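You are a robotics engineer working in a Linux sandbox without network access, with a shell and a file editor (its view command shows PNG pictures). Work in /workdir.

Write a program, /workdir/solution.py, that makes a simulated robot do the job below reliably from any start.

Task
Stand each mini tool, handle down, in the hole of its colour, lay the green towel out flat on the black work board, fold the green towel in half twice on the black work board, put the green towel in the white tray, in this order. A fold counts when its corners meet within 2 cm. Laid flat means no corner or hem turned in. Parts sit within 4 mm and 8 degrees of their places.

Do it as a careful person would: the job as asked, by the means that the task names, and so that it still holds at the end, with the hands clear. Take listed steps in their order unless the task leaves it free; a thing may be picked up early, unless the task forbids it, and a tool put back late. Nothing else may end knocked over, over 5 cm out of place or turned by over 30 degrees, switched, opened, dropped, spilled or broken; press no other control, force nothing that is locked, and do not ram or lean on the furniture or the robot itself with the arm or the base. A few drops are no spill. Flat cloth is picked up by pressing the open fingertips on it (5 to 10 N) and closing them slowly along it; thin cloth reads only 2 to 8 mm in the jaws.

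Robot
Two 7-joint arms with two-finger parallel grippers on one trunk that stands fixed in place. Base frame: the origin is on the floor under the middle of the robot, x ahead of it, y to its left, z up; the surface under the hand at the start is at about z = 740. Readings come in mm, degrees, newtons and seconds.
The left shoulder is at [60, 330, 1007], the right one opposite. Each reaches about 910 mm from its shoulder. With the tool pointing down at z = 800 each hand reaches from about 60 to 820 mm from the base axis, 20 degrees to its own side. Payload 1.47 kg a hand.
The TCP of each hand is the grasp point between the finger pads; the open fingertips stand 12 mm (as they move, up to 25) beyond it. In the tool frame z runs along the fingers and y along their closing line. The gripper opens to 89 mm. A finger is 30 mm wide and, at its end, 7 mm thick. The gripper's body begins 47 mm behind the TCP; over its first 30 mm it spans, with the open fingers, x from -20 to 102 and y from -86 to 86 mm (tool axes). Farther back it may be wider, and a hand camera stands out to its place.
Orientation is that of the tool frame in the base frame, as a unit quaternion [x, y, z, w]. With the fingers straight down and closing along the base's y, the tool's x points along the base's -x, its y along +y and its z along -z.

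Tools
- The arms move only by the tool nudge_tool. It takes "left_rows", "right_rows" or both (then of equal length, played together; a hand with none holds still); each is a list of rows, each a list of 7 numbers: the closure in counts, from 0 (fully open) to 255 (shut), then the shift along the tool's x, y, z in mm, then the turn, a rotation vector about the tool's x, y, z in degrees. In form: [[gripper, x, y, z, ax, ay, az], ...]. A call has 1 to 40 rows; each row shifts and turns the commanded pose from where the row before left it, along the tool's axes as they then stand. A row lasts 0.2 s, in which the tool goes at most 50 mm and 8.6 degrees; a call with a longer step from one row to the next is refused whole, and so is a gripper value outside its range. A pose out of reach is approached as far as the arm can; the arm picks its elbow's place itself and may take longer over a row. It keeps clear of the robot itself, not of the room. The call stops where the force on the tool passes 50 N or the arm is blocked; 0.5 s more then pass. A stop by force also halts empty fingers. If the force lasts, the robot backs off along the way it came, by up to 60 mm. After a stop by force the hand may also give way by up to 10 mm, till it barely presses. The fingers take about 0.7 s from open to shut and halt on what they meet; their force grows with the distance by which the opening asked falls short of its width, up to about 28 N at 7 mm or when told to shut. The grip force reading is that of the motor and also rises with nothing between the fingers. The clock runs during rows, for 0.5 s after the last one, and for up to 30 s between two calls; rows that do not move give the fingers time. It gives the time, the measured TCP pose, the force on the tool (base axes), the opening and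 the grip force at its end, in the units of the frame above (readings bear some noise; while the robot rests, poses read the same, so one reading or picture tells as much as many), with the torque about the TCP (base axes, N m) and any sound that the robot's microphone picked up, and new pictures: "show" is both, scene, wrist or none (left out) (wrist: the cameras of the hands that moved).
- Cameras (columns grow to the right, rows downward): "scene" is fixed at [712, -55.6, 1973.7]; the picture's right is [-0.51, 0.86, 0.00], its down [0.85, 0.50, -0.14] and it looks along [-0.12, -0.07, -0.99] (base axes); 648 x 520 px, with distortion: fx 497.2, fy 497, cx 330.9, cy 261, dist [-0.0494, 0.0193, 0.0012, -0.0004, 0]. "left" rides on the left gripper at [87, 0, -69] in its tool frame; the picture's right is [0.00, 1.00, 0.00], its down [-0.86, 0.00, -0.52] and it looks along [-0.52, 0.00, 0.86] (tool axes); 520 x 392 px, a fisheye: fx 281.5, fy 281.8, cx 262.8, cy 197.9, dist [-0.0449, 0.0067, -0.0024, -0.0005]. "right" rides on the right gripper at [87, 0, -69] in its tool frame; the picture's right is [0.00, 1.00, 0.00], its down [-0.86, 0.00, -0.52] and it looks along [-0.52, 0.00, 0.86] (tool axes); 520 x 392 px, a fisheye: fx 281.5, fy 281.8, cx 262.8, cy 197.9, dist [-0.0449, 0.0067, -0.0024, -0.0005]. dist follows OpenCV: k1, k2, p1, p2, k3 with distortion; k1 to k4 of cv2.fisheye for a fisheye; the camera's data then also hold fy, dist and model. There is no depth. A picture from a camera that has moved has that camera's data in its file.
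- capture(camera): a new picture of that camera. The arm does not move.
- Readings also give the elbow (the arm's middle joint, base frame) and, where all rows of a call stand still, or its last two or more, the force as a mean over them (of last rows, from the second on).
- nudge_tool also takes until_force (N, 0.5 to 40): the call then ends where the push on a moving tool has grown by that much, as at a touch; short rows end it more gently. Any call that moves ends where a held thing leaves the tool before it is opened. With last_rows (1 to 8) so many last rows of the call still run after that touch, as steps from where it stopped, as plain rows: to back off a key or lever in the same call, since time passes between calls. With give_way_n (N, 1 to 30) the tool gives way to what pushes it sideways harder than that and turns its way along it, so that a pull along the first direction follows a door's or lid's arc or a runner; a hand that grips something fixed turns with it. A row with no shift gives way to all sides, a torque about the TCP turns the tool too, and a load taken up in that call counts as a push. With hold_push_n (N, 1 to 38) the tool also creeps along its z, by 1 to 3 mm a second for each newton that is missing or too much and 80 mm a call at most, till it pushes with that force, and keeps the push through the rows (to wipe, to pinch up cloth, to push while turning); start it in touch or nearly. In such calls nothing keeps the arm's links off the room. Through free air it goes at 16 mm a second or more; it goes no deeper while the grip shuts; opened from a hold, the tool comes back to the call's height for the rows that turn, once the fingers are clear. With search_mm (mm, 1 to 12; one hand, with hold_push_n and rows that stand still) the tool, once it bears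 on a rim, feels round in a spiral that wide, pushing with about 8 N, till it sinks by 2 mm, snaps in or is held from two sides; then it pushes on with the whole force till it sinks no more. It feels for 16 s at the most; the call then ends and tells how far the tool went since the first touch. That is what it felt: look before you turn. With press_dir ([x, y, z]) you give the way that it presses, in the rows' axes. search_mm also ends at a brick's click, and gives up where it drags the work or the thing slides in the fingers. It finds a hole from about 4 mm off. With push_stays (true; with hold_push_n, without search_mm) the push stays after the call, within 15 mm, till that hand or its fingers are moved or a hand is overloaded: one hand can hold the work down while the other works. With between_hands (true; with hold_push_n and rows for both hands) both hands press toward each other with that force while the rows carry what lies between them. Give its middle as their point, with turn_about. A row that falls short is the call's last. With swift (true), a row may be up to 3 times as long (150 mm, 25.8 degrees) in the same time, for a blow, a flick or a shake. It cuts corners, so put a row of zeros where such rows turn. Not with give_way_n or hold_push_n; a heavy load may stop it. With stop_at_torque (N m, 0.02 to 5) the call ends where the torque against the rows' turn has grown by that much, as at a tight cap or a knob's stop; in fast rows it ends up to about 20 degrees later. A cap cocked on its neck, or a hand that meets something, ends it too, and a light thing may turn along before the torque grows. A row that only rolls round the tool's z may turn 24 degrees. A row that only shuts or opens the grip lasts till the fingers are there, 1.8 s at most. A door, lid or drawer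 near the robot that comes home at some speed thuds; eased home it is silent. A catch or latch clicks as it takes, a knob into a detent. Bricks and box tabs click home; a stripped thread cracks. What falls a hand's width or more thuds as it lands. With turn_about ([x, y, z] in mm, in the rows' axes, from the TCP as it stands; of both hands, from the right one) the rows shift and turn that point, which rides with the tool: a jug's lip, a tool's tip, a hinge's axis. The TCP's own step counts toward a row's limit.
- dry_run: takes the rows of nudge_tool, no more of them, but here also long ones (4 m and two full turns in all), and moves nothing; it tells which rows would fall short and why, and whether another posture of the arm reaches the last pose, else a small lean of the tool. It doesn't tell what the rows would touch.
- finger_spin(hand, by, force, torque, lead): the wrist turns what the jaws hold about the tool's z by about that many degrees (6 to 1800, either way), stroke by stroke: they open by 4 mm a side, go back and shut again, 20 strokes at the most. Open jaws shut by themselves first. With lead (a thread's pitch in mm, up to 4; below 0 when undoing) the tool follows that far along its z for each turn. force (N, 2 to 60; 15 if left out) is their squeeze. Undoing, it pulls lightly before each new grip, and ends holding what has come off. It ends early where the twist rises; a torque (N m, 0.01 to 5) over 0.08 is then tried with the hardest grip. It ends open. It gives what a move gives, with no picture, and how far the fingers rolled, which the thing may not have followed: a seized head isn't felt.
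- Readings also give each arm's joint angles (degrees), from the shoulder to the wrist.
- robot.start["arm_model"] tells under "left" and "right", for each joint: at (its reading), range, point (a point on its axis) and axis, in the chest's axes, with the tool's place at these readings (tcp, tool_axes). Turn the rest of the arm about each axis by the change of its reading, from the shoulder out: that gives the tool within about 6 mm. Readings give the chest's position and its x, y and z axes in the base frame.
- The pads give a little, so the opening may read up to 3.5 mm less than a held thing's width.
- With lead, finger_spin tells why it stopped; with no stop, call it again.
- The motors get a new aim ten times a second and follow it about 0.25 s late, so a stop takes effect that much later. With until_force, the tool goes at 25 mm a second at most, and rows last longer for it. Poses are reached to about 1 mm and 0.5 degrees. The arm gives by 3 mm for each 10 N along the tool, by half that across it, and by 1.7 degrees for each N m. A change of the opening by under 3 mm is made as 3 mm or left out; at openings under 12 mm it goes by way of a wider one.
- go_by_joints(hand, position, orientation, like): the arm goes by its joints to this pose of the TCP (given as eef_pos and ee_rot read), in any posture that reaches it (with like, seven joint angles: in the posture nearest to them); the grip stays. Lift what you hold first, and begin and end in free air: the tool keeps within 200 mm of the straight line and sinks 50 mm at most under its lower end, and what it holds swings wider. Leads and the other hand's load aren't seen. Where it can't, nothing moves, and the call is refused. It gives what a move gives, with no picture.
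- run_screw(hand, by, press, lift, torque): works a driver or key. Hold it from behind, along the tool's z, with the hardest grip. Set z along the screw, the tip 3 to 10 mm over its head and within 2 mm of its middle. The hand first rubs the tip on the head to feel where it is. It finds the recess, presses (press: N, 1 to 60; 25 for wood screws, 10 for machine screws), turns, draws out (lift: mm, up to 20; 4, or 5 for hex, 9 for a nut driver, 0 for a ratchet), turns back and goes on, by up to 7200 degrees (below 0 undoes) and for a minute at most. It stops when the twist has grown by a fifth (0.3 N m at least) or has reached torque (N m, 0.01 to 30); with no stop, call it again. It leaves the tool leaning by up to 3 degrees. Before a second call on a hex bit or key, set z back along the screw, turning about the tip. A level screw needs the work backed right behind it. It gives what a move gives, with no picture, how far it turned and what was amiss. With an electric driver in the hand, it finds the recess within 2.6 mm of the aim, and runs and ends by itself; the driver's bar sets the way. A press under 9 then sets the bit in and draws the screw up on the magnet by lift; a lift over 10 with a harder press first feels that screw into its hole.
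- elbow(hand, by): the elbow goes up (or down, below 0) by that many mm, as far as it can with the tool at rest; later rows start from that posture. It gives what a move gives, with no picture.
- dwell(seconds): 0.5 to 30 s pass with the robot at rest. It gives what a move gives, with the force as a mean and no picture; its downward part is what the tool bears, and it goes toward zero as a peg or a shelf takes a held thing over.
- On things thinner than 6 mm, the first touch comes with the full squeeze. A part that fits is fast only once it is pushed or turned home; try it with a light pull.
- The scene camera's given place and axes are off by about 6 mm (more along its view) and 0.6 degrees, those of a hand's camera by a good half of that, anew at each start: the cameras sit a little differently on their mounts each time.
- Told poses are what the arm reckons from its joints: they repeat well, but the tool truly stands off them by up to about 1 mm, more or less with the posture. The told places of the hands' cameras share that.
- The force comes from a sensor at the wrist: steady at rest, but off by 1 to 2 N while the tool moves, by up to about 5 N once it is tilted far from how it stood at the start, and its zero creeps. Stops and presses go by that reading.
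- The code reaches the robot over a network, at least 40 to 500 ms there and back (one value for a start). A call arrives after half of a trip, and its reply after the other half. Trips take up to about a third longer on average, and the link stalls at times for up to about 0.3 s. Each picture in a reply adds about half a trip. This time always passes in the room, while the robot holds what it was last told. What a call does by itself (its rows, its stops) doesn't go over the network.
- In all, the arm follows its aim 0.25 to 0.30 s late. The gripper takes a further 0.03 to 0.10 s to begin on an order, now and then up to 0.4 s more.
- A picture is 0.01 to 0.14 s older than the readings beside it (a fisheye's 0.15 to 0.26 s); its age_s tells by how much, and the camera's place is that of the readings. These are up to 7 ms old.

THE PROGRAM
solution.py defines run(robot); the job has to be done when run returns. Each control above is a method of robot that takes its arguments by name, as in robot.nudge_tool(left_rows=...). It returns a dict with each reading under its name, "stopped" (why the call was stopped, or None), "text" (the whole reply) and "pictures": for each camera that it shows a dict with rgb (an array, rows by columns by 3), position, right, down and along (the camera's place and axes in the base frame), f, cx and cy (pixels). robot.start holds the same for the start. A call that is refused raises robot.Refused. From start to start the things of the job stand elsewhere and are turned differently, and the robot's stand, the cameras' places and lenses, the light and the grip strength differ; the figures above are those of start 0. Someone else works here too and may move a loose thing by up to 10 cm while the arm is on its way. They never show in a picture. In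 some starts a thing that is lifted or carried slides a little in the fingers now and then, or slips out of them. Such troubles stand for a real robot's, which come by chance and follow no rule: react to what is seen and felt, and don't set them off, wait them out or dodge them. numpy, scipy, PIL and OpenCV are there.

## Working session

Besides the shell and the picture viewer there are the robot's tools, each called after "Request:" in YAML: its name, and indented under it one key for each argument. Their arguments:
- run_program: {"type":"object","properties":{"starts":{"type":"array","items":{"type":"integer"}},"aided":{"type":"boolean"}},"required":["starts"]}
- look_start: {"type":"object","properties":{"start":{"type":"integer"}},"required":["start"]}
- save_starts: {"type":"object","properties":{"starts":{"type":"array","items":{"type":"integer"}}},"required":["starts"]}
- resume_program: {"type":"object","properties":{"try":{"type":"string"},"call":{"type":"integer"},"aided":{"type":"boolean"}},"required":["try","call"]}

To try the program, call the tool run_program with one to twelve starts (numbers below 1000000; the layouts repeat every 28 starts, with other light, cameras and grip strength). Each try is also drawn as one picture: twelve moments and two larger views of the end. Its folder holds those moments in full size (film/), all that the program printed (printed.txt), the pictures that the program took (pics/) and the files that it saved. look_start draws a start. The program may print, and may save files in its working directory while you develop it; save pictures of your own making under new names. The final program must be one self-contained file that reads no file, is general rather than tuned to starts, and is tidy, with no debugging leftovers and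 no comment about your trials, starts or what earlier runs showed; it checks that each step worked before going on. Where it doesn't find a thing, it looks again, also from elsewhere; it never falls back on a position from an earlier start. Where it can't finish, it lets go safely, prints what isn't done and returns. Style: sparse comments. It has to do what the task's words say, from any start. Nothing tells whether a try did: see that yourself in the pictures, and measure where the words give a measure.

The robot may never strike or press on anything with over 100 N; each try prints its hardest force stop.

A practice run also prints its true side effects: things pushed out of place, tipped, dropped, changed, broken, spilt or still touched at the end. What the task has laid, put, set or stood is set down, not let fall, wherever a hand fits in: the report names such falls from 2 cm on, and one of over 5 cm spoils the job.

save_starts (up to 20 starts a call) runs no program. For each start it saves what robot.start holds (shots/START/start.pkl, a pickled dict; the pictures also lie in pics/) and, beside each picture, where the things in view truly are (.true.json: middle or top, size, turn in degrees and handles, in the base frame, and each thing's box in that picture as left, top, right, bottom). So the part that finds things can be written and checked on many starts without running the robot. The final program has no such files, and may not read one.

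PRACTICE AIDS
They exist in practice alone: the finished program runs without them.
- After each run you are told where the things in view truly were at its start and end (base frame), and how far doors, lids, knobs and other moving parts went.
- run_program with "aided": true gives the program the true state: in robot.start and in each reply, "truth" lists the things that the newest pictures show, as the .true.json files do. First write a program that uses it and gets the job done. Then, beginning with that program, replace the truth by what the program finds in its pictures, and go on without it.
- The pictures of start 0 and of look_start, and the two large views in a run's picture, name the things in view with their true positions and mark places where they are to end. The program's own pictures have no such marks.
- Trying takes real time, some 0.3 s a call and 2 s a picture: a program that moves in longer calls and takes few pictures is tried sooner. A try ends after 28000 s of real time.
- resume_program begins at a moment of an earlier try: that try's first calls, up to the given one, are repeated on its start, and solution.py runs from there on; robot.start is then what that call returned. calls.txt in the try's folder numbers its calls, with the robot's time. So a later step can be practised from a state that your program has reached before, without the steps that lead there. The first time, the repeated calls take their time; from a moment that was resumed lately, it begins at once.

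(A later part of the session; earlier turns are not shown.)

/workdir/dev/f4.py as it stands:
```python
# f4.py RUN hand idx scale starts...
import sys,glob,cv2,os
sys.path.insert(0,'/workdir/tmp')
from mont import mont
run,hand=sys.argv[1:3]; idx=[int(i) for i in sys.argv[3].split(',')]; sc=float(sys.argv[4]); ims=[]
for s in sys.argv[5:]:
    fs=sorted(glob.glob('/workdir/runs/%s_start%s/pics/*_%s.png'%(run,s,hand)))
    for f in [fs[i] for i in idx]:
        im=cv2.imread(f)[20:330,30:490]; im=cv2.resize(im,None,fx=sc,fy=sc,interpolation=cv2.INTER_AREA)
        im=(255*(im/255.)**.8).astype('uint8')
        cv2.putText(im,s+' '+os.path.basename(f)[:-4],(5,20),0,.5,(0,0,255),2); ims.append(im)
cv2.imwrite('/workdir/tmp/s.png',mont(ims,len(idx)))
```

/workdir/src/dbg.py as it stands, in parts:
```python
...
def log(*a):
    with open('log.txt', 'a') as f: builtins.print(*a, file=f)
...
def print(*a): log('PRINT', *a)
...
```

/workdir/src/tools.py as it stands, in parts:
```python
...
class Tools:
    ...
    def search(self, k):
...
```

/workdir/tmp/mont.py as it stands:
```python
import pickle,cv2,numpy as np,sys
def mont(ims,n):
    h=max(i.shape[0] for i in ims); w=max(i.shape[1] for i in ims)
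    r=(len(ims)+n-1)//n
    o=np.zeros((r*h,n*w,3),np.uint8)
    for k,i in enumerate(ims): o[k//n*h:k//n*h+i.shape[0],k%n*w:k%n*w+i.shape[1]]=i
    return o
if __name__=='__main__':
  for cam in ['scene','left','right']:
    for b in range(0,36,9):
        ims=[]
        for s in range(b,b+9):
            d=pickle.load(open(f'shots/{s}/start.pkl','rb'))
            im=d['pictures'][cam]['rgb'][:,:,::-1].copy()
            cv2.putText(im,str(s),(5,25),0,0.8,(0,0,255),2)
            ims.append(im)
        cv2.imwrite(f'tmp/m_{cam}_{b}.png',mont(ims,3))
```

Request:
run_program:
  starts: [242,243,244,245,246,247,248,249,250,251,253,257]
  aided: true

```text
start 242: the program ran to its end; ended at 261 s after 97 calls; force stops 0; side effects: none; picture: runs/044_start242/film.png
truly, at the start (base frame, mm): mini trowel middle [485.0, 230.0, 756.0], turned 179.0 degrees; mini dibber middle [529.0, 234.0, 756.0], turned 179.0 degrees; mini rake middle [573.0, 232.0, 758.0], turned 179.0 degrees; mini brush middle [617.0, 236.0, 756.0], turned 178.0 degrees; mini spade middle [661.0, 234.0, 756.0], turned 179.0 degrees; mini lifter middle [705.0, 233.0, 756.0], turned 179.0 degrees; mini tamper middle [749.0, 238.0, 756.0], turned 179.0 degrees; mini pick middle [793.0, 232.0, 756.0], turned 180.0 degrees; green towel middle [703.0, -131.0, 750.0], its own corners [[490.0, 29.0, 750.0], [484.0, -271.0, 752.0], [906.0, -284.0, 750.0], [913.0, 16.0, 750.0]], 100% lying open; black work board top [725.0, -135.0, 749.0], turned -90.0 degrees; tray top [625.0, -460.0, 753.0], turned -90.0 degrees; black work board middle [725.0, -135.0, 744.0], turned -90.0 degrees; tool block middle [640.0, 93.0, 769.0], turned 0.0 degrees
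truly, at the end (base frame, mm): mini trowel middle [485.0, 230.0, 756.0], turned 179.0 degrees; mini dibber middle [529.0, 234.0, 756.0], turned 179.0 degrees; mini rake middle [573.0, 232.0, 758.0], turned 179.0 degrees; mini brush middle [617.0, 236.0, 756.0], turned 178.0 degrees; mini spade middle [661.0, 234.0, 756.0], turned 179.0 degrees; mini lifter middle [705.0, 233.0, 756.0], turned 179.0 degrees; mini tamper middle [749.0, 238.0, 756.0], turned 179.0 degrees; mini pick middle [793.0, 232.0, 756.0], turned 180.0 degrees; green towel middle [612.0, -456.0, 759.0], its own corners [[517.0, -387.0, 754.0], [519.0, -390.0, 757.0], [521.0, -399.0, 761.0], [527.0, -393.0, 754.0]], 25% lying open; black work board top [725.0, -135.0, 749.0], turned -90.0 degrees; tray top [625.0, -460.0, 753.0], turned -90.0 degrees; white tray middle [625.0, -460.0, 764.0], turned -90.0 degrees; tool block middle [640.0, 93.0, 769.0], turned 0.0 degrees; planted trough middle [495.0, -810.0, 790.0], turned -90.0 degrees; tube end middle [333.0, -719.0, 755.0], turned 48.0 degrees
truly, parts that move: light switch rocker turns from -7 (shut) to 7 (open) degrees: 7 at the start, 7 to 7 on the way, 7 at the end

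start 243: the program ran to its end; ended at 277 s after 108 calls; force stops 0; side effects: none; picture: runs/044_start243/film.png
truly, at the start (base frame, mm): mini trowel middle [485.0, 180.0, 756.0], turned 179.0 degrees; mini dibber middle [529.0, 184.0, 756.0], turned 179.0 degrees; mini rake middle [573.0, 182.0, 758.0], turned 179.0 degrees; mini brush middle [617.0, 186.0, 756.0], turned 178.0 degrees; mini spade middle [661.0, 184.0, 756.0], turned 179.0 degrees; mini lifter middle [705.0, 183.0, 756.0], turned 179.0 degrees; mini tamper middle [749.0, 188.0, 756.0], turned 179.0 degrees; mini pick middle [793.0, 182.0, 756.0], turned 180.0 degrees; green towel middle [642.0, -215.0, 750.0], its own corners [[429.0, -55.0, 747.0], [424.0, -355.0, 746.0], [846.0, -367.0, 750.0], [851.0, -67.0, 750.0]], 100% lying open; black work board top [725.0, -185.0, 749.0], turned -90.0 degrees; tray top [625.0, -510.0, 753.0], turned -90.0 degrees; tool block middle [640.0, 43.0, 769.0], turned 0.0 degrees
truly, at the end (base frame, mm): mini trowel middle [485.0, 180.0, 756.0], turned 179.0 degrees; mini dibber middle [529.0, 184.0, 756.0], turned 179.0 degrees; mini rake middle [573.0, 182.0, 758.0], turned 179.0 degrees; mini brush middle [617.0, 186.0, 756.0], turned 178.0 degrees; mini spade middle [661.0, 184.0, 756.0], turned 179.0 degrees; mini lifter middle [705.0, 183.0, 756.0], turned 179.0 degrees; mini tamper middle [749.0, 188.0, 756.0], turned 179.0 degrees; mini pick middle [793.0, 182.0, 756.0], turned 180.0 degrees; green towel middle [607.0, -504.0, 760.0], its own corners [[517.0, -432.0, 754.0], [518.0, -437.0, 759.0], [526.0, -441.0, 766.0], [526.0, -446.0, 754.0]], 26% lying open; black work board top [725.0, -185.0, 749.0], turned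 -90.0 degrees; tray top [625.0, -510.0, 753.0], turned -90.0 degrees; white tray middle [625.0, -510.0, 764.0], turned -90.0 degrees; tool block middle [640.0, 43.0, 769.0], turned 0.0 degrees; planted trough middle [495.0, -860.0, 790.0], turned -90.0 degrees; tube end middle [377.0, -769.0, 755.0], turned 37.0 degrees; tube end middle [333.0, -769.0, 755.0], turned 48.0 degrees
truly, parts that move: light switch rocker turns from -7 (shut) to 7 (open) degrees: 7 at the start, 7 to 7 on the way, 7 at the end

start 244: the program ran to its end; ended at 333 s after 122 calls; force stops 0; side effects: none; picture: runs/044_start244/film.png
truly, at the start (base frame, mm): mini trowel middle [485.0, 230.0, 756.0], turned 179.0 degrees; mini dibber middle [529.0, 234.0, 756.0], turned 179.0 degrees; mini rake middle [573.0, 232.0, 758.0], turned 179.0 degrees; mini brush middle [617.0, 236.0, 756.0], turned 178.0 degrees; mini spade middle [661.0, 234.0, 756.0], turned 179.0 degrees; mini lifter middle [705.0, 233.0, 756.0], turned 179.0 degrees; mini tamper middle [749.0, 238.0, 756.0], turned 179.0 degrees; mini pick middle [793.0, 232.0, 756.0], turned 180.0 degrees; green towel middle [650.0, -157.0, 750.0], its own corners [[425.0, -15.0, 745.0], [444.0, -315.0, 752.0], [866.0, -292.0, 750.0], [846.0, 7.0, 750.0]], 100% lying open; black work board top [725.0, -135.0, 749.0], turned -90.0 degrees; tray top [625.0, -460.0, 753.0], turned -90.0 degrees; black work board middle [725.0, -135.0, 744.0], turned -90.0 degrees; tool block middle [640.0, 93.0, 769.0], turned 0.0 degrees; white tray middle [625.0, -460.0, 764.0], turned -90.0 degrees
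truly, at the end (base frame, mm): mini trowel middle [485.0, 230.0, 756.0], turned 179.0 degrees; mini dibber middle [529.0, 234.0, 756.0], turned 179.0 degrees; mini rake middle [573.0, 232.0, 758.0], turned 179.0 degrees; mini brush middle [617.0, 236.0, 756.0], turned 178.0 degrees; mini spade middle [661.0, 234.0, 756.0], turned 179.0 degrees; mini lifter middle [705.0, 233.0, 756.0], turned 179.0 degrees; mini tamper middle [749.0, 238.0, 756.0], turned 179.0 degrees; mini pick middle [793.0, 232.0, 756.0], turned 180.0 degrees; green towel middle [635.0, -456.0, 764.0], its own corners [[509.0, -396.0, 754.0], [519.0, -391.0, 756.0], [543.0, -382.0, 765.0], [647.0, -450.0, 758.0]], 25% lying open; black work board top [725.0, -135.0, 749.0], turned -90.0 degrees; tray top [625.0, -460.0, 753.0], turned -90.0 degrees; white tray middle [625.0, -460.0, 764.0], turned -90.0 degrees; planted trough middle [495.0, -810.0, 790.0], turned -90.0 degrees; tube end middle [377.0, -719.0, 755.0], turned 37.0 degrees; tube end middle [333.0, -719.0, 755.0], turned 48.0 degrees; tool block middle [640.0, 93.0, 769.0], turned 0.0 degrees
truly, parts that move: light switch rocker turns from -7 (shut) to 7 (open) degrees: 7 at the start, 7 to 7 on the way, 7 at the end

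start 245: the program ran to its end; ended at 327 s after 107 calls; force stops 0; side effects: none; picture: runs/044_start245/film.png
truly, at the start (base frame, mm): mini trowel middle [485.0, 230.0, 756.0], turned 179.0 degrees; mini dibber middle [529.0, 234.0, 756.0], turned 179.0 degrees; mini rake middle [573.0, 232.0, 758.0], turned 179.0 degrees; mini brush middle [617.0, 236.0, 756.0], turned 178.0 degrees; mini spade middle [661.0, 234.0, 756.0], turned 179.0 degrees; mini lifter middle [705.0, 233.0, 756.0], turned 179.0 degrees; mini tamper middle [749.0, 238.0, 756.0], turned 179.0 degrees; mini pick middle [793.0, 232.0, 756.0], turned 180.0 degrees; green towel middle [623.0, -154.0, 749.0], its own corners [[387.0, -34.0, 741.0], [432.0, -330.0, 749.0], [850.0, -270.0, 750.0], [804.0, 27.0, 750.0]], 100% lying open; black work board top [725.0, -135.0, 749.0], turned -90.0 degrees; tray top [625.0, -460.0, 753.0], turned -90.0 degrees
truly, at the end (base frame, mm): mini trowel middle [485.0, 230.0, 756.0], turned 179.0 degrees; mini dibber middle [529.0, 234.0, 756.0], turned 179.0 degrees; mini rake middle [573.0, 232.0, 758.0], turned 179.0 degrees; mini brush middle [617.0, 236.0, 756.0], turned 178.0 degrees; mini spade middle [661.0, 234.0, 756.0], turned 179.0 degrees; mini lifter middle [705.0, 233.0, 756.0], turned 179.0 degrees; mini tamper middle [749.0, 238.0, 756.0], turned 179.0 degrees; mini pick middle [793.0, 232.0, 756.0], turned 180.0 degrees; green towel middle [645.0, -453.0, 765.0], its own corners [[529.0, -394.0, 755.0], [522.0, -395.0, 758.0], [529.0, -404.0, 762.0], [708.0, -414.0, 769.0]], 25% lying open; black work board top [725.0, -135.0, 749.0], turned -90.0 degrees; tray top [625.0, -460.0, 753.0], turned -90.0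 degrees; white tray middle [625.0, -460.0, 764.0], turned -90.0 degrees; tool block middle [640.0, 93.0, 769.0], turned 0.0 degrees; planted trough middle [495.0, -810.0, 790.0], turned -90.0 degrees; tube end middle [377.0, -719.0, 755.0], turned 37.0 degrees; tube end middle [333.0, -719.0, 755.0], turned 48.0 degrees
truly, parts that move: light switch rocker turns from -7 (shut) to 7 (open) degrees: 7 at the start, 7 to 7 on the way, 7 at the end

start 246: the program ran to its end; ended at 259 s after 90 calls; force stops 0; side effects: td towel is still touched; picture: runs/044_start246/film.png
truly, at the start (base frame, mm): mini trowel middle [485.0, 230.0, 756.0], turned 179.0 degrees; mini dibber middle [529.0, 234.0, 756.0], turned 179.0 degrees; mini rake middle [573.0, 232.0, 758.0], turned 179.0 degrees; mini brush middle [617.0, 236.0, 756.0], turned 178.0 degrees; mini spade middle [661.0, 234.0, 756.0], turned 179.0 degrees; mini lifter middle [705.0, 233.0, 756.0], turned 179.0 degrees; mini tamper middle [749.0, 238.0, 756.0], turned 179.0 degrees; mini pick middle [793.0, 232.0, 756.0], turned 180.0 degrees; green towel middle [656.0, -138.0, 750.0], its own corners [[405.0, -55.0, 741.0], [494.0, -341.0, 752.0], [898.0, -217.0, 750.0], [807.0, 69.0, 750.0]], 100% lying open; black work board top [725.0, -135.0, 749.0], turned -90.0 degrees; tray top [625.0, -460.0, 753.0], turned -90.0 degrees; white tray middle [625.0, -460.0, 764.0], turned -90.0 degrees; black work board middle [725.0, -135.0, 744.0], turned -90.0 degrees
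truly, at the end (base frame, mm): mini trowel middle [485.0, 230.0, 756.0], turned 179.0 degrees; mini dibber middle [529.0, 234.0, 756.0], turned 179.0 degrees; mini rake middle [573.0, 232.0, 758.0], turned 179.0 degrees; mini brush middle [617.0, 236.0, 756.0], turned 178.0 degrees; mini spade middle [661.0, 234.0, 756.0], turned 179.0 degrees; mini lifter middle [705.0, 233.0, 756.0], turned 179.0 degrees; mini tamper middle [749.0, 238.0, 756.0], turned 179.0 degrees; mini pick middle [793.0, 232.0, 756.0], turned 180.0 degrees; green towel middle [677.0, -139.0, 751.0], its own corners [[475.0, 17.0, 750.0], [486.0, -283.0, 752.0], [856.0, -298.0, 750.0], [874.0, 2.0, 750.0]], 94% lying open; black work board top [725.0, -135.0, 749.0], turned -90.0 degrees; tray top [625.0, -460.0, 753.0], turned -90.0 degrees; tool block middle [640.0, 95.0, 769.0], turned 0.0 degrees; black work board middle [725.0, -135.0, 744.0], turned -90.0 degrees; white tray middle [625.0, -460.0, 764.0], turned -90.0 degrees
truly, parts that move: light switch rocker turns from -7 (shut) to 7 (open) degrees: 7 at the start, 7 to 7 on the way, 7 at the end

start 247: the program ran to its end; ended at 309 s after 114 calls; force stops 0; side effects: none; picture: runs/044_start247/film.png
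truly, at the start (base frame, mm): mini trowel middle [485.0, 230.0, 756.0], turned 179.0 degrees; mini dibber middle [529.0, 234.0, 756.0], turned 179.0 degrees; mini rake middle [573.0, 232.0, 758.0], turned 179.0 degrees; mini brush middle [617.0, 236.0, 756.0], turned 178.0 degrees; mini spade middle [661.0, 234.0, 756.0], turned 179.0 degrees; mini lifter middle [705.0, 233.0, 756.0], turned 179.0 degrees; mini tamper middle [749.0, 238.0, 756.0], turned 179.0 degrees; mini pick middle [793.0, 232.0, 756.0], turned 180.0 degrees; green towel middle [637.0, -137.0, 749.0], its own corners [[443.0, 46.0, 750.0], [405.0, -252.0, 743.0], [822.0, -312.0, 750.0], [862.0, -14.0, 750.0]], 100% lying open; black work board top [725.0, -135.0, 749.0], turned -90.0 degrees; tray top [625.0, -460.0, 753.0], turned -90.0 degrees
truly, at the end (base frame, mm): mini trowel middle [485.0, 230.0, 756.0], turned 179.0 degrees; mini dibber middle [529.0, 234.0, 756.0], turned 179.0 degrees; mini rake middle [573.0, 232.0, 758.0], turned 179.0 degrees; mini brush middle [617.0, 236.0, 756.0], turned 178.0 degrees; mini spade middle [661.0, 234.0, 756.0], turned 179.0 degrees; mini lifter middle [705.0, 233.0, 756.0], turned 179.0 degrees; mini tamper middle [749.0, 238.0, 756.0], turned 179.0 degrees; mini pick middle [793.0, 232.0, 756.0], turned 180.0 degrees; green towel middle [641.0, -463.0, 765.0], its own corners [[534.0, -387.0, 754.0], [544.0, -385.0, 756.0], [538.0, -394.0, 758.0], [668.0, -435.0, 756.0]], 24% lying open; black work board top [725.0, -135.0, 749.0], turned -90.0 degrees; tray top [625.0, -460.0, 753.0], turned -90.0 degrees; white tray middle [625.0, -460.0, 764.0], turned -90.0 degrees; tool block middle [640.0, 93.0, 769.0], turned 0.0 degrees; planted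 trough middle [495.0, -810.0, 790.0], turned -90.0 degrees; tube end middle [377.0, -719.0, 755.0], turned 37.0 degrees; tube end middle [333.0, -719.0, 755.0], turned 48.0 degrees
truly, parts that move: light switch rocker turns from -7 (shut) to 7 (open) degrees: 7 at the start, 7 to 7 on the way, 7 at the end

start 248: the program ran to its end; ended at 425 s after 157 calls; force stops 0; side effects: none; picture: runs/044_start248/film.png
truly, at the start (base frame, mm): mini trowel middle [485.0, 280.0, 756.0], turned 179.0 degrees; mini dibber middle [529.0, 284.0, 756.0], turned 179.0 degrees; mini rake middle [573.0, 282.0, 758.0], turned 179.0 degrees; mini brush middle [617.0, 286.0, 756.0], turned 178.0 degrees; mini spade middle [661.0, 284.0, 756.0], turned 179.0 degrees; mini lifter middle [705.0, 283.0, 756.0], turned 179.0 degrees; mini tamper middle [749.0, 288.0, 756.0], turned 179.0 degrees; mini pick middle [793.0, 282.0, 756.0], turned 180.0 degrees; green towel middle [613.0, -109.0, 749.0], its own corners [[360.0, -33.0, 741.0], [455.0, -308.0, 766.0], [856.0, -182.0, 750.0], [759.0, 101.0, 750.0]], 100% lying open; black work board top [725.0, -85.0, 749.0], turned -90.0 degrees; tray top [625.0, -410.0, 753.0], turned -90.0 degrees; black work board middle [725.0, -85.0, 744.0], turned -90.0 degrees; white tray middle [625.0, -410.0, 764.0], turned -90.0 degrees; tool block middle [640.0, 143.0, 769.0], turned 0.0 degrees
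truly, at the end (base frame, mm): mini trowel middle [485.0, 280.0, 756.0], turned 179.0 degrees; mini dibber middle [529.0, 284.0, 756.0], turned 179.0 degrees; mini rake middle [573.0, 282.0, 758.0], turned 179.0 degrees; mini brush middle [617.0, 286.0, 756.0], turned 178.0 degrees; mini spade middle [661.0, 284.0, 756.0], turned 179.0 degrees; mini lifter middle [705.0, 283.0, 756.0], turned 179.0 degrees; mini tamper middle [749.0, 288.0, 756.0], turned 179.0 degrees; mini pick middle [793.0, 282.0, 756.0], turned 180.0 degrees; green towel middle [630.0, -401.0, 757.0], its own corners [[527.0, -334.0, 755.0], [528.0, -324.0, 754.0], [527.0, -349.0, 761.0], [536.0, -341.0, 754.0]], 29% lying open; black work board top [725.0, -85.0, 749.0], turned -90.0 degrees; tray top [625.0, -410.0, 753.0], turned -90.0 degrees; white tray middle [625.0, -410.0, 764.0], turned -90.0 degrees; tool block middle [639.0, 143.0, 769.0], turned 0.0 degrees; planted trough middle [495.0, -760.0, 790.0], turned -90.0 degrees; tube end middle [377.0, -669.0, 755.0], turned 37.0 degrees; tube end middle [333.0, -669.0, 755.0], turned 48.0 degrees
truly, parts that move: light switch rocker turns from -7 (shut) to 7 (open) degrees: 7 at the start, 7 to 7 on the way, 7 at the end

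start 249: the program ran to its end; ended at 303 s after 105 calls; force stops 0; side effects: none; picture: runs/044_start249/film.png
truly, at the start (base frame, mm): mini trowel middle [485.0, 280.0, 756.0], turned 179.0 degrees; mini dibber middle [529.0, 284.0, 756.0], turned 179.0 degrees; mini rake middle [573.0, 282.0, 758.0], turned 179.0 degrees; mini brush middle [617.0, 286.0, 756.0], turned 178.0 degrees; mini spade middle [661.0, 283.0, 756.0], turned 179.0 degrees; mini lifter middle [705.0, 283.0, 756.0], turned 179.0 degrees; mini tamper middle [749.0, 287.0, 756.0], turned 179.0 degrees; mini pick middle [793.0, 282.0, 756.0], turned 180.0 degrees; green towel middle [614.0, -86.0, 749.0], its own corners [[399.0, 69.0, 741.0], [399.0, -230.0, 742.0], [821.0, -235.0, 750.0], [821.0, 65.0, 750.0]], 100% lying open; black work board top [725.0, -85.0, 749.0], turned -90.0 degrees; tray top [625.0, -410.0, 753.0], turned -90.0 degrees; black work board middle [725.0, -85.0, 744.0], turned -90.0 degrees; tool block middle [640.0, 143.0, 769.0], turned 0.0 degrees; white tray middle [625.0, -410.0, 764.0], turned -90.0 degrees
truly, at the end (base frame, mm): mini trowel middle [485.0, 280.0, 756.0], turned 179.0 degrees; mini dibber middle [529.0, 284.0, 756.0], turned 179.0 degrees; mini rake middle [573.0, 282.0, 758.0], turned 179.0 degrees; mini brush middle [617.0, 286.0, 756.0], turned 178.0 degrees; mini spade middle [661.0, 283.0, 756.0], turned 179.0 degrees; mini lifter middle [705.0, 283.0, 756.0], turned 179.0 degrees; mini tamper middle [749.0, 287.0, 756.0], turned 179.0 degrees; mini pick middle [793.0, 282.0, 756.0], turned 180.0 degrees; green towel middle [600.0, -409.0, 758.0], its own corners [[508.0, -333.0, 754.0], [507.0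, -339.0, 758.0], [507.0, -349.0, 761.0], [502.0, -342.0, 754.0]], 26% lying open; black work board top [725.0, -85.0, 749.0], turned -90.0 degrees; tray top [625.0, -410.0, 753.0], turned -90.0 degrees; white tray middle [625.0, -410.0, 764.0], turned -90.0 degrees; tool block middle [640.0, 143.0, 769.0], turned 0.0 degrees; planted trough middle [495.0, -760.0, 790.0], turned -90.0 degrees; tube end middle [377.0, -669.0, 755.0], turned 37.0 degrees; tube end middle [333.0, -669.0, 755.0], turned 48.0 degrees
truly, parts that move: light switch rocker turns from -7 (shut) to 7 (open) degrees: 7 at the start, 7 to 7 on the way, 7 at the end

start 250: the program ran to its end; ended at 292 s after 107 calls; force stops 0; side effects: none; picture: runs/044_start250/film.png
truly, at the start (base frame, mm): mini trowel middle [485.0, 130.0, 756.0], turned 179.0 degrees; mini dibber middle [529.0, 134.0, 756.0], turned 179.0 degrees; mini rake middle [573.0, 132.0, 758.0], turned 179.0 degrees; mini brush middle [617.0, 136.0, 756.0], turned 178.0 degrees; mini spade middle [661.0, 134.0, 756.0], turned 179.0 degrees; mini lifter middle [705.0, 133.0, 756.0], turned 179.0 degrees; mini tamper middle [749.0, 138.0, 756.0], turned 179.0 degrees; mini pick middle [793.0, 132.0, 756.0], turned 180.0 degrees; green towel middle [659.0, -216.0, 750.0], its own corners [[454.0, -46.0, 750.0], [434.0, -346.0, 752.0], [855.0, -378.0, 750.0], [875.0, -79.0, 750.0]], 100% lying open; black work board top [725.0, -235.0, 749.0], turned -90.0 degrees; tray top [625.0, -560.0, 753.0], turned -90.0 degrees
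truly, at the end (base frame, mm): mini trowel middle [485.0, 130.0, 756.0], turned 179.0 degrees; mini dibber middle [529.0, 134.0, 756.0], turned 179.0 degrees; mini rake middle [573.0, 132.0, 758.0], turned 179.0 degrees; mini brush middle [617.0, 136.0, 756.0], turned 178.0 degrees; mini spade middle [661.0, 134.0, 756.0], turned 179.0 degrees; mini lifter middle [705.0, 133.0, 756.0], turned 179.0 degrees; mini tamper middle [749.0, 138.0, 756.0], turned 179.0 degrees; mini pick middle [793.0, 132.0, 756.0], turned 180.0 degrees; green towel middle [631.0, -555.0, 757.0], its own corners [[523.0, -486.0, 754.0], [527.0, -490.0, 757.0], [530.0, -501.0, 759.0], [535.0, -487.0, 754.0]], 27% lying open; black work board top [725.0, -235.0, 749.0], turned -90.0 degrees; tray top [625.0, -560.0, 753.0], turned -90.0 degrees; white tray middle [625.0, -560.0, 764.0], turned -90.0 degrees; tool block middle [640.0, -7.0, 769.0], turned 0.0 degrees; planted trough middle [495.0, -910.0, 790.0], turned -90.0 degrees; tube end middle [377.0, -819.0, 755.0], turned 37.0 degrees; tube end middle [333.0, -819.0, 755.0], turned 48.0 degrees

start 251: the program ran to its end; ended at 335 s after 125 calls; force stops 0; side effects: none; picture: runs/044_start251/film.png
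truly, at the start (base frame, mm): mini trowel middle [485.0, 280.0, 756.0], turned 179.0 degrees; mini dibber middle [529.0, 284.0, 756.0], turned 179.0 degrees; mini rake middle [573.0, 282.0, 758.0], turned 179.0 degrees; mini brush middle [617.0, 286.0, 756.0], turned 178.0 degrees; mini spade middle [661.0, 284.0, 756.0], turned 179.0 degrees; mini lifter middle [705.0, 283.0, 756.0], turned 179.0 degrees; mini tamper middle [749.0, 288.0, 756.0], turned 179.0 degrees; mini pick middle [793.0, 282.0, 756.0], turned 180.0 degrees; green towel middle [642.0, -65.0, 749.0], its own corners [[397.0, 32.0, 741.0], [468.0, -258.0, 752.0], [878.0, -158.0, 750.0], [804.0, 131.0, 750.0]], 100% lying open; black work board top [725.0, -85.0, 749.0], turned -90.0 degrees; tray top [625.0, -410.0, 753.0], turned -90.0 degrees; tool block middle [640.0, 146.0, 770.0], turned 1.0 degrees; white tray middle [625.0, -410.0, 764.0], turned -90.0 degrees; black work board middle [725.0, -85.0, 744.0], turned -90.0 degrees
truly, at the end (base frame, mm): mini trowel middle [485.0, 280.0, 756.0], turned 179.0 degrees; mini dibber middle [529.0, 284.0, 756.0], turned 179.0 degrees; mini rake middle [573.0, 282.0, 758.0], turned 179.0 degrees; mini brush middle [617.0, 286.0, 756.0], turned 178.0 degrees; mini spade middle [661.0, 284.0, 756.0], turned 179.0 degrees; mini lifter middle [705.0, 283.0, 756.0], turned 179.0 degrees; mini tamper middle [749.0, 288.0, 756.0], turned 179.0 degrees; mini pick middle [793.0, 282.0, 756.0], turned 180.0 degrees; green towel middle [622.0, -407.0, 757.0], its own corners [[522.0, -332.0, 754.0], [521.0, -338.0, 757.0], [527.0, -349.0, 764.0], [523.0, -347.0, 754.0]], 27% lying open; black work board top [725.0, -85.0, 749.0], turned -90.0 degrees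; tray top [625.0, -410.0, 753.0], turned -90.0 degrees; white tray middle [625.0, -410.0, 764.0], turned -90.0 degrees; tool block middle [639.0, 147.0, 769.0], turned 1.0 degrees; planted trough middle [495.0, -760.0, 790.0], turned -90.0 degrees; tube end middle [333.0, -669.0, 755.0], turned 48.0 degrees
truly, parts that move: light switch rocker turns from -7 (shut) to 7 (open) degrees: 7 at the start, 7 to 7 on the way, 7 at the end

start 253: the program ran to its end; ended at 270 s after 98 calls; force stops 0; side effects: none; picture: runs/044_start253/film.png
truly, at the start (base frame, mm): mini trowel middle [485.0, 230.0, 756.0], turned 179.0 degrees; mini dibber middle [529.0, 234.0, 756.0], turned 179.0 degrees; mini rake middle [573.0, 232.0, 758.0], turned 179.0 degrees; mini brush middle [617.0, 236.0, 756.0], turned 178.0 degrees; mini spade middle [661.0, 234.0, 756.0], turned 179.0 degrees; mini lifter middle [705.0, 233.0, 756.0], turned 179.0 degrees; mini tamper middle [749.0, 238.0, 756.0], turned 179.0 degrees; mini pick middle [793.0, 232.0, 756.0], turned 180.0 degrees; green towel middle [725.0, -178.0, 750.0], its own corners [[512.0, -18.0, 750.0], [506.0, -318.0, 752.0], [929.0, -331.0, 750.0], [934.0, -31.0, 750.0]], 100% lying open; black work board top [725.0, -135.0, 749.0], turned -90.0 degrees; tray top [625.0, -460.0, 753.0], turned -90.0 degrees
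truly, at the end (base frame, mm): mini trowel middle [485.0, 230.0, 756.0], turned 179.0 degrees; mini dibber middle [529.0, 234.0, 756.0], turned 179.0 degrees; mini rake middle [573.0, 232.0, 758.0], turned 179.0 degrees; mini brush middle [617.0, 236.0, 756.0], turned 178.0 degrees; mini spade middle [661.0, 234.0, 756.0], turned 179.0 degrees; mini lifter middle [705.0, 233.0, 756.0], turned 179.0 degrees; mini tamper middle [749.0, 238.0, 756.0], turned 179.0 degrees; mini pick middle [793.0, 232.0, 756.0], turned 180.0 degrees; green towel middle [606.0, -456.0, 760.0], its own corners [[511.0, -386.0, 754.0], [513.0, -384.0, 758.0], [524.0, -392.0, 765.0], [554.0, -397.0, 754.0]], 26% lying open; black work board top [725.0, -135.0, 749.0], turned -90.0 degrees; tray top [625.0, -460.0, 753.0], turned -90.0 degrees; white tray middle [625.0, -460.0, 764.0], turned -90.0 degrees; tool block middle [640.0, 93.0, 769.0], turned 0.0 degrees; planted trough middle [495.0, -810.0, 790.0], turned -90.0 degrees; tube end middle [377.0, -719.0, 755.0], turned 37.0 degrees; tube end middle [333.0, -719.0, 755.0], turned 48.0 degrees
truly, parts that move: light switch rocker turns from -7 (shut) to 7 (open) degrees: 7 at the start, 7 to 7 on the way, 7 at the end

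start 257: the program ran to its end; ended at 301 s after 99 calls; force stops 0; side effects: none; picture: runs/044_start257/film.png
truly, at the start (base frame, mm): mini trowel middle [485.0, 330.0, 756.0], turned 179.0 degrees; mini dibber middle [529.0, 334.0, 756.0], turned 179.0 degrees; mini rake middle [573.0, 332.0, 758.0], turned 179.0 degrees; mini brush middle [617.0, 336.0, 756.0], turned 178.0 degrees; mini spade middle [661.0, 334.0, 756.0], turned 179.0 degrees; mini lifter middle [705.0, 333.0, 756.0], turned 179.0 degrees; mini tamper middle [749.0, 338.0, 756.0], turned 179.0 degrees; mini pick middle [793.0, 332.0, 756.0], turned 180.0 degrees; green towel middle [641.0, -12.0, 750.0], its own corners [[419.0, 132.0, 741.0], [433.0, -167.0, 751.0], [855.0, -149.0, 750.0], [839.0, 150.0, 750.0]], 100% lying open; black work board top [725.0, -35.0, 749.0], turned -90.0 degrees; tray top [625.0, -360.0, 753.0], turned -90.0 degrees
truly, at the end (base frame, mm): mini trowel middle [485.0, 330.0, 756.0], turned 179.0 degrees; mini dibber middle [529.0, 334.0, 756.0], turned 179.0 degrees; mini rake middle [573.0, 332.0, 758.0], turned 179.0 degrees; mini brush middle [617.0, 336.0, 756.0], turned 178.0 degrees; mini spade middle [661.0, 334.0, 756.0], turned 179.0 degrees; mini lifter middle [705.0, 333.0, 756.0], turned 179.0 degrees; mini tamper middle [749.0, 338.0, 756.0], turned 179.0 degrees; mini pick middle [793.0, 332.0, 756.0], turned 180.0 degrees; green towel middle [616.0, -359.0, 759.0], its own corners [[521.0, -297.0, 754.0], [525.0, -278.0, 754.0], [523.0, -305.0, 759.0], [541.0, -298.0, 754.0]], 27% lying open; black work board top [725.0, -35.0, 749.0], turned -90.0 degrees; tray top [625.0, -360.0, 753.0], turned -90.0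 degrees; white tray middle [625.0, -360.0, 764.0], turned -90.0 degrees; tool block middle [640.0, 193.0, 769.0], turned 0.0 degrees; planted trough middle [495.0, -710.0, 790.0], turned -90.0 degrees; tube end middle [377.0, -619.0, 755.0], turned 37.0 degrees; tube end middle [333.0, -619.0, 755.0], turned 48.0 degrees
truly, parts that move: light switch rocker turns from -7 (shut) to 7 (open) degrees: 7 at the start, 7 to 7 on the way, 7 at the end
```

```bash
cd /workdir; cat > dev/rep.py <<'E'
import sys,glob,re
for d in sorted(glob.glob('/workdir/runs/%s_start*'%sys.argv[1]),key=lambda d:int(d.split('start')[1])):
    out=[]
    for l in open(d+'/log.txt'):
        l=l.strip()
        if l.startswith('{'): out.append(re.sub(r"[' {}]",'',l))
        elif l.startswith('GAP1'): out.append('F1 '+re.sub(r'[ .]+',' ',l[11:]).replace(', ',',').replace(' ]',']'))
        elif l.startswith(('GAP2','GAP3','ready')):
            m=re.search(r'MAX (\d+) rel (\[\[.*?\]\])',l); r=eval(m[2]); rest=re.findall(r'\[([\d. ]+)\]',l[m.end():])
            out.append('%s %s %s'%({'GAP2':'F2','GAP3':'END','read':'rdy'}[l[:4]],m[1],' '.join('%d,%d'%tuple(p[:2]) for p in r) if l[0]=='G' else '')+(' L'+rest[0].replace('.','') if l.startswith('GAP2') else '')+(' t'+l.split(' t ')[1].split()[0] if l.startswith('GAP3') else ''))
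        elif l.startswith(('raised','closed')):
            w=[x for x in re.findall(r' w([\d.]+)',l) if float(x)<20]; out.append(l[0]+'/'.join(w))
        elif l.startswith('lip'): out.append(l.split(' t ')[0])
        elif re.search(r'stopped|Error|Trouble|Refused|PRINT|SHORT|MOVED|CHK',l): out.append(re.sub(r' t [\d.]+ true.*','',l)[:int(sys.argv[2]) if len(sys.argv)>2 else 110])
    print(d.split('start')[1],'; '.join(out))
E
python3 dev/rep.py 044
```

```text
242 s:0; r2.4/2.4; F1 [12,-3] [5,-3] [206 212] [299 303]; c2.8/4.4; r2.4/3.2; F2 13 5,10 0,9 -7,6 L153 133; rdy 13 ; lip -1.2; c4.4; r4.4; END 14 -10,6 -8,3 -6,-6 t260
243 po:34,s:-50; r2.0/2.3; F1 [7,-2] [6,-2] [201 214] [300 302]; c3.3/5.3; r2.6/2.6; F2 16 3,6 -2,1 -7,-6 L150 141; rdy 17 ; lip -1.1; c5.0; r5.0; END 17 -9,14 -8,9 0,5 t277
244 po:34,s:0; stopped: stopped in row 3 (left hand): the held thing left the tool; the commanded pose is now the; r0.0/2.9; PRINT Trying again: the pinch is empty; r1.9/3.2; F1 [7,-25] [19,-24] [201 191] [321 297]; c3.2/4.5; r3.2/2.9; SHORT {'left': (array([400. , 133.1, 990. ]), array([596.6,  17.3, 929.5]), array([  8.3,  37.2,  33.1,  76.3,; SHORT {'left': (array([596.6,  17.3, 950. ]), array([596.9,  17.4, 930. ]), array([  8.3,  37.2,  33.1,  76.2,; F2 43 23,8 25,-1 36,-24 L152 134; rdy 42 ; lip -2.1; c4.5; r4.5; END 148 -138,54 -128,59 -104,68 t333
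245 s:0; r2.5/2.5; F1 [6,-5] [4,-5] [210 212] [299 307]; c6.5/2.8; r2.5/2.8; F2 13 4,6 2,4 -7,0 L152 146; rdy 14 ; lip -1.1; c11.2; r4.5; END 187 -179,20 -186,19 -179,10 t326
246 po:34,s:0; MOVED tool block [ 0.  0. -9.] t 77.5 hand [ 0.4  1.  11.5]; stopped: stopped in row 3 (left hand): the held thing left the tool; the commanded pose is now the; r0.0/2.8; PRINT Trying again: the pinch is empty; r0.0/3.1; raise Trouble("the pinch is empty"); <run_path>.Trouble: the pinch is empty; PRINT CRASH
247 po:40,s:0; r0.0/2.4; PRINT Trying again: the pinch is empty; r2.4/2.7; F1 [-5,-4] [-5,-4] [204 205] [298 296]; c2.7/6.8; r2.7/2.7; SHORT {'left': (array([400. , 133.6, 990. ]), array([397.6, 121.6, 996.3]), array([ -0.2, -16.6,  29.2, 126.7,; F2 16 5,-5 7,-14 -1,-9 L148 123; rdy 18 ; lip -1.5; c4.1; r4.1; END 142 -134,48 -124,50 -130,41 t308
248 po:40,s:50; stopped: stopped in row 3 (left hand): the held thing left the tool; the commanded pose is now the; r0.0/2.4; PRINT Trying again: the pinch is empty; r2.4/3.2; F1 [9,-5] [1,-5] [212 207] [303 305]; c2.8/6.8; r2.4/2.8; F2 23 7,8 14,9 -8,9 L160 156; rdy 24 ; lip -1.4; c4.4; r4.4; END 25 -9,7 -8,17 -9,-8 t425
249 po:34,s:50; r0.0/2.9; PRINT Trying again: the pinch is empty; r2.4/2.9; F1 [10,-1] [3,-2] [212 209] [301 308]; c3.5/2.9; r2.9/2.9; F2 14 3,9 -3,8 -11,6 L151 147; rdy 15 ; lip -1.4; c4.5; r4.5; END 17 6,9 5,3 5,-7 t303
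250 po:40,s:-100; r2.4/2.4; F1 [13,-1] [5,-1] [208 212] [299 306]; c4.8/6.9; r3.2/2.8; F2 18 0,14 -6,13 -15,9 L149 146; rdy 19 ; lip -1.3; c4.3; r4.3; END 17 -12,1 -8,-3 -5,-14 t291
251 s:50; SHORT {'right': (array([ 783.5, -174.7,  990. ]), array([ 782.2, -175.2,  947.3]), array([ 16.3,  65.2, -18.2,; r2.4/2.4; F1 [6,-12] [10,-10] [210 209] [298 302]; c4.4/2.8; r3.2/2.8; F2 17 14,5 7,8 -3,1 L159 139; rdy 18 ; lip -1.9; c4.4; r4.4; END 20 -1,15 -2,9 4,-2 t335
253 po:40,s:0; r2.4/2.4; F1 [7,-7] [9,-4] [211 215] [300 301]; c7.2/6.3; r2.4/2.7; F2 15 8,7 6,7 -5,-1 L156 146; rdy 17 ; lip -1.6; c6.0; r4.5; END 44 -43,11 -41,13 -30,5 t269
257 po:34,s:100; r0.0/2.8; PRINT Trying again: the pinch is empty; r2.8/2.8; F1 [12,1] [-1,1] [213 210] [300 307]; c2.8/3.2; r2.4/2.8; F2 25 1,12 17,13 -7,11 L163 150; rdy 25 ; lip -0.9; c4.8; r4.8; END 27 -20,1 -16,20 -18,-7 t300
```

```bash
cd /workdir; for s in 242 243 244 245 247 248 249 250 251 253 257; do echo $s $(sed -n '/ready/,$p' runs/044_start$s/log.txt | grep -E "^ +(ready|lip|shut)" | sed -E 's/.*true //; s/ //g'; grep overhang runs/044_start$s/log.txt | tail -1 | cut -c12-32); done; python3 dev/f4.py 044 right -4,-3,-2 0.7 245 247 253 242; ls runs/044_start245/pics | grep right.png | tail -5
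```

```text
242 [[426,-93,750],[427,-97,752],[430,-105,755],[437,-97,749]] [[426,-93,750],[427,-97,752],[430,-105,755],[437,-97,749]] [[440,-97,788],[444,-100,792],[446,-108,791],[448,-101,775]] [19.] edge 446.1 t 21
243 [[424,-97,747],[429,-102,752],[434,-108,756],[430,-100,747]] [[424,-97,747],[429,-102,752],[434,-108,756],[430,-100,747]] [[433,-98,782],[441,-102,788],[448,-108,789],[442,-128,762]] [19.7] edge 445.7 t 2
244 [[424,-95,741],[431,-93,751],[453,-86,756],[428,-118,745]] [[424,-95,741],[431,-93,751],[453,-86,756],[428,-118,745]] [[449,-101,766],[442,-102,792],[464,-91,785],[451,-126,760]] [18.3] edge 445.7 t 2
245 [[425,-96,747],[426,-98,750],[430,-108,753],[431,-100,744]] [[425,-96,747],[426,-98,750],[430,-108,753],[431,-100,744]] [[449,-112,760],[438,-112,773],[446,-111,789],[458,-106,756]] [18.5] edge 445.6 t 2
247 [[429,-90,751],[438,-88,754],[433,-96,756],[426,-94,742]] [[429,-90,751],[438,-88,754],[433,-96,756],[426,-94,742]] [[445,-91,775],[452,-89,772],[452,-95,781],[435,-105,748]] [18.5] edge 445.4 t 2
248 [[432,-58,751],[431,-49,750],[428,-73,756],[439,-64,750]] [[432,-58,751],[431,-49,750],[428,-73,756],[439,-64,750]] [[445,-59,780],[442,-51,779],[444,-73,790],[456,-67,774]] [16.3] edge 445.7 t 3
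249 [[426,-46,750],[427,-52,752],[430,-60,755],[436,-48,749]] [[426,-46,750],[427,-52,752],[430,-60,755],[436,-48,749]] [[441,-49,784],[445,-53,788],[447,-62,788],[452,-51,776]] [19.4] edge 445.5 t 2
250 [[426,-139,750],[427,-146,752],[430,-155,755],[440,-139,750]] [[426,-139,750],[427,-146,752],[430,-155,755],[440,-139,750]] [[438,-143,784],[442,-148,788],[445,-158,789],[453,-144,773]] [20.1] edge 445.5 t 2
251 [[429,-41,750],[426,-48,753],[433,-58,755],[435,-55,750]] [[429,-41,750],[426,-48,753],[433,-58,755],[435,-55,750]] [[441,-44,783],[442,-50,790],[446,-60,789],[447,-59,779]] [18.1] edge 443.7 t 2
253 [[425,-93,748],[425,-96,751],[432,-107,755],[431,-101,748]] [[425,-93,748],[425,-96,751],[432,-107,755],[431,-101,748]] [[447,-97,767],[435,-102,792],[446,-109,790],[456,-109,755]] [18.3] edge 444.8 t 2
257 [[432,-9,750],[431,7,750],[431,-17,757],[443,-9,750]] [[432,-9,750],[431,7,750],[431,-17,757],[443,-9,750]] [[442,-11,779],[436,2,771],[444,-18,787],[455,-13,768]] [17.4] edge 445.7 t 2
127_right.png
129_right.png
134_right.png
135_right.png
141_right.png
```

View /workdir/tmp/s.png

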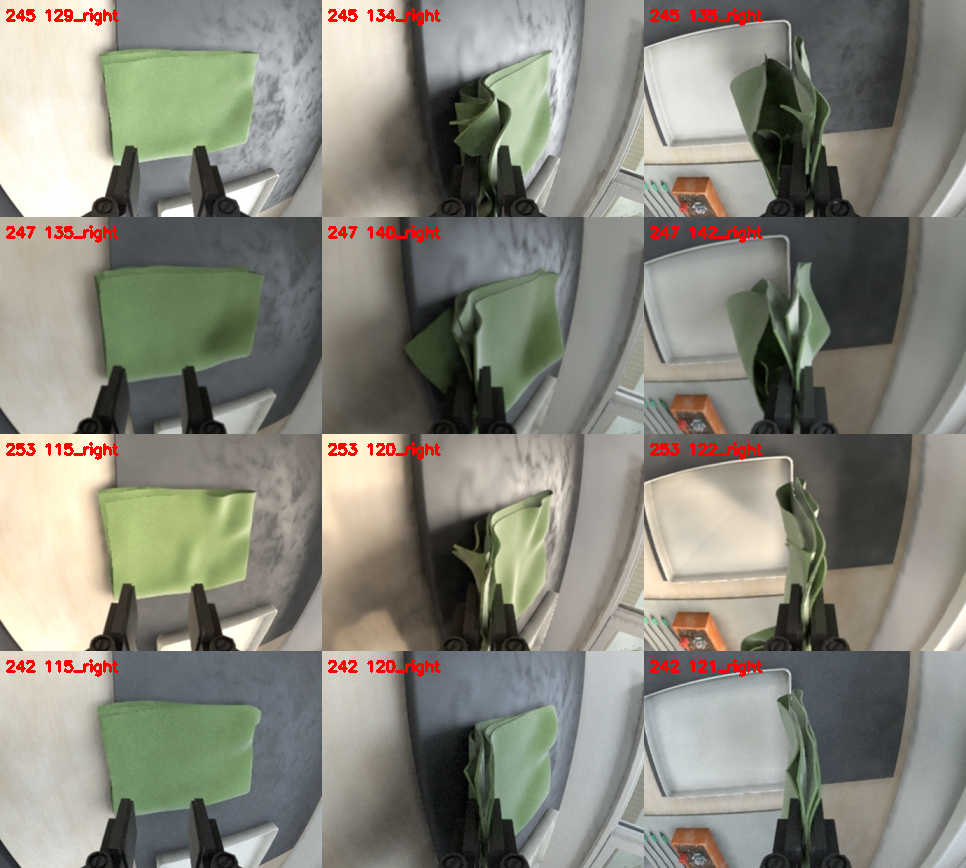

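```bash
cd /workdir; for s in 257 248 242 245; do echo $s; sed -n '/GAP1/,/GAP2/p' runs/044_start$s/log.txt | grep -E "^ +(overhang|shut|up|far|laid|look)" | tail -7 | grep -v "^  look.*XX" | sed -E 's/ t [0-9.]+ true/ /; s/array//g; s/ +/ /g; s/, /,/g' | cut -c1-170; done; python3 dev/f4.py 044 left -4,-3,-2,-1 0.8 257 248 242 245
```

```text
257
 overhang [14. 13.1] edge 445.2 [[735,116,750],[435,108,754],[435,108,750],[735,104,750]]
 shut [[737,116,750],[469,99,771],[468,105,766],[737,104,750]]
 up [[738,116,750],[468,100,799],[468,105,794],[738,104,750]]
 far [([610.6,105.2,749. ]),([617.5,-49.1,749. ])] [[607,124,750],[454,99,955],[453,104,950],[608,112,750]]
 far [([614.6,106.2,749. ]),([609.5,-48.1,749. ])] [[612,125,750],[501,112,886],[500,117,881],[612,113,750]]
 laid [[633,121,750],[600,118,780],[600,124,775],[632,109,750]]
 look t 230.3 centre [566.7 20.6] yaw 0.4 [163. 150.] [213.1 203. ] area 0.269 true [[633,122],[649,123],[625,121],[632,110]] err [-68.1 -98.4]
248
 overhang [14.2 14.3] edge 445.5 [[736,66,751],[438,55,756],[433,55,750],[731,58,750]]
 shut [[738,67,751],[470,51,769],[469,51,766],[732,58,750]]
 up [[740,66,751],[470,52,795],[469,51,792],[735,58,750]]
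 far [([614. ,51.7,749. ]),([ 620.6,-101. ,749. ])] [[611,72,751],[455,51,952],[455,51,949],[606,63,750]]
 far [([618. ,53.7,749. ]),([ 614.6,-101. ,749. ])] [[616,73,751],[504,61,882],[504,61,879],[610,64,750]]
 laid [[641,72,752],[602,70,776],[602,70,773],[634,65,750]]
 look t 322.2 centre [574.2 -26. ] yaw 4.4 [160.4 155.7] [212.2 195.8] area 0.262 true [[640,75],[647,76],[625,76],[633,67]] err [-62. -99.5]
242
 overhang [14.2 14.2] edge 446.7 [[736,16,751],[437,9,754],[434,4,750],[734,5,750]]
 shut [[739,17,751],[471,4,768],[470,0,766],[736,6,750]]
 up [[741,17,751],[471,4,794],[470,1,792],[738,6,750]]
 far [([615.6,-1.3,749. ]),([ 617.,-157.,749.])] [[612,18,751],[457,3,952],[456,0,949],[609,7,750]]
 far [([619.6,-0.3,749. ]),([ 611.,-156.,749.])] [[617,18,751],[506,14,882],[506,10,880],[613,7,750]]
 laid [[632,15,751],[605,15,775],[604,12,772],[627,5,750]]
 look t 192.5 centre [547.9 -85.6] yaw -3.9 [152.5 133.1] [213.8 208.2] area 0.244 true [[632,15],[627,14],[620,11],[627,5]] err [-78.6 -96.9]
245
 overhang [13.6 13.6] edge 446.1 [[735,14,752],[437,8,753],[432,4,750],[732,11,750]]
 shut [[736,16,752],[470,6,769],[469,1,768],[733,12,750]]
 up [[737,16,752],[468,7,795],[467,3,795],[734,12,750]]
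 far [([610.9,0.6,749. ]),([ 615.5,-154.5,749. ])] [[606,20,752],[453,6,952],[452,2,952],[603,16,750]]
 far [([612.9,3.6,749. ]),([ 612.5,-150.5,749. ])] [[609,21,752],[500,12,881],[499,8,881],[605,16,750]]
 laid [[623,20,751],[598,19,776],[597,15,773],[618,16,750]]
 look t 250.0 centre [546.7 -83.8] yaw -0.3 [152. 146.] [212. 208.] area 0.251 true [[623,21],[621,19],[612,15],[619,15]] err [ -72.1 -101.3]
```

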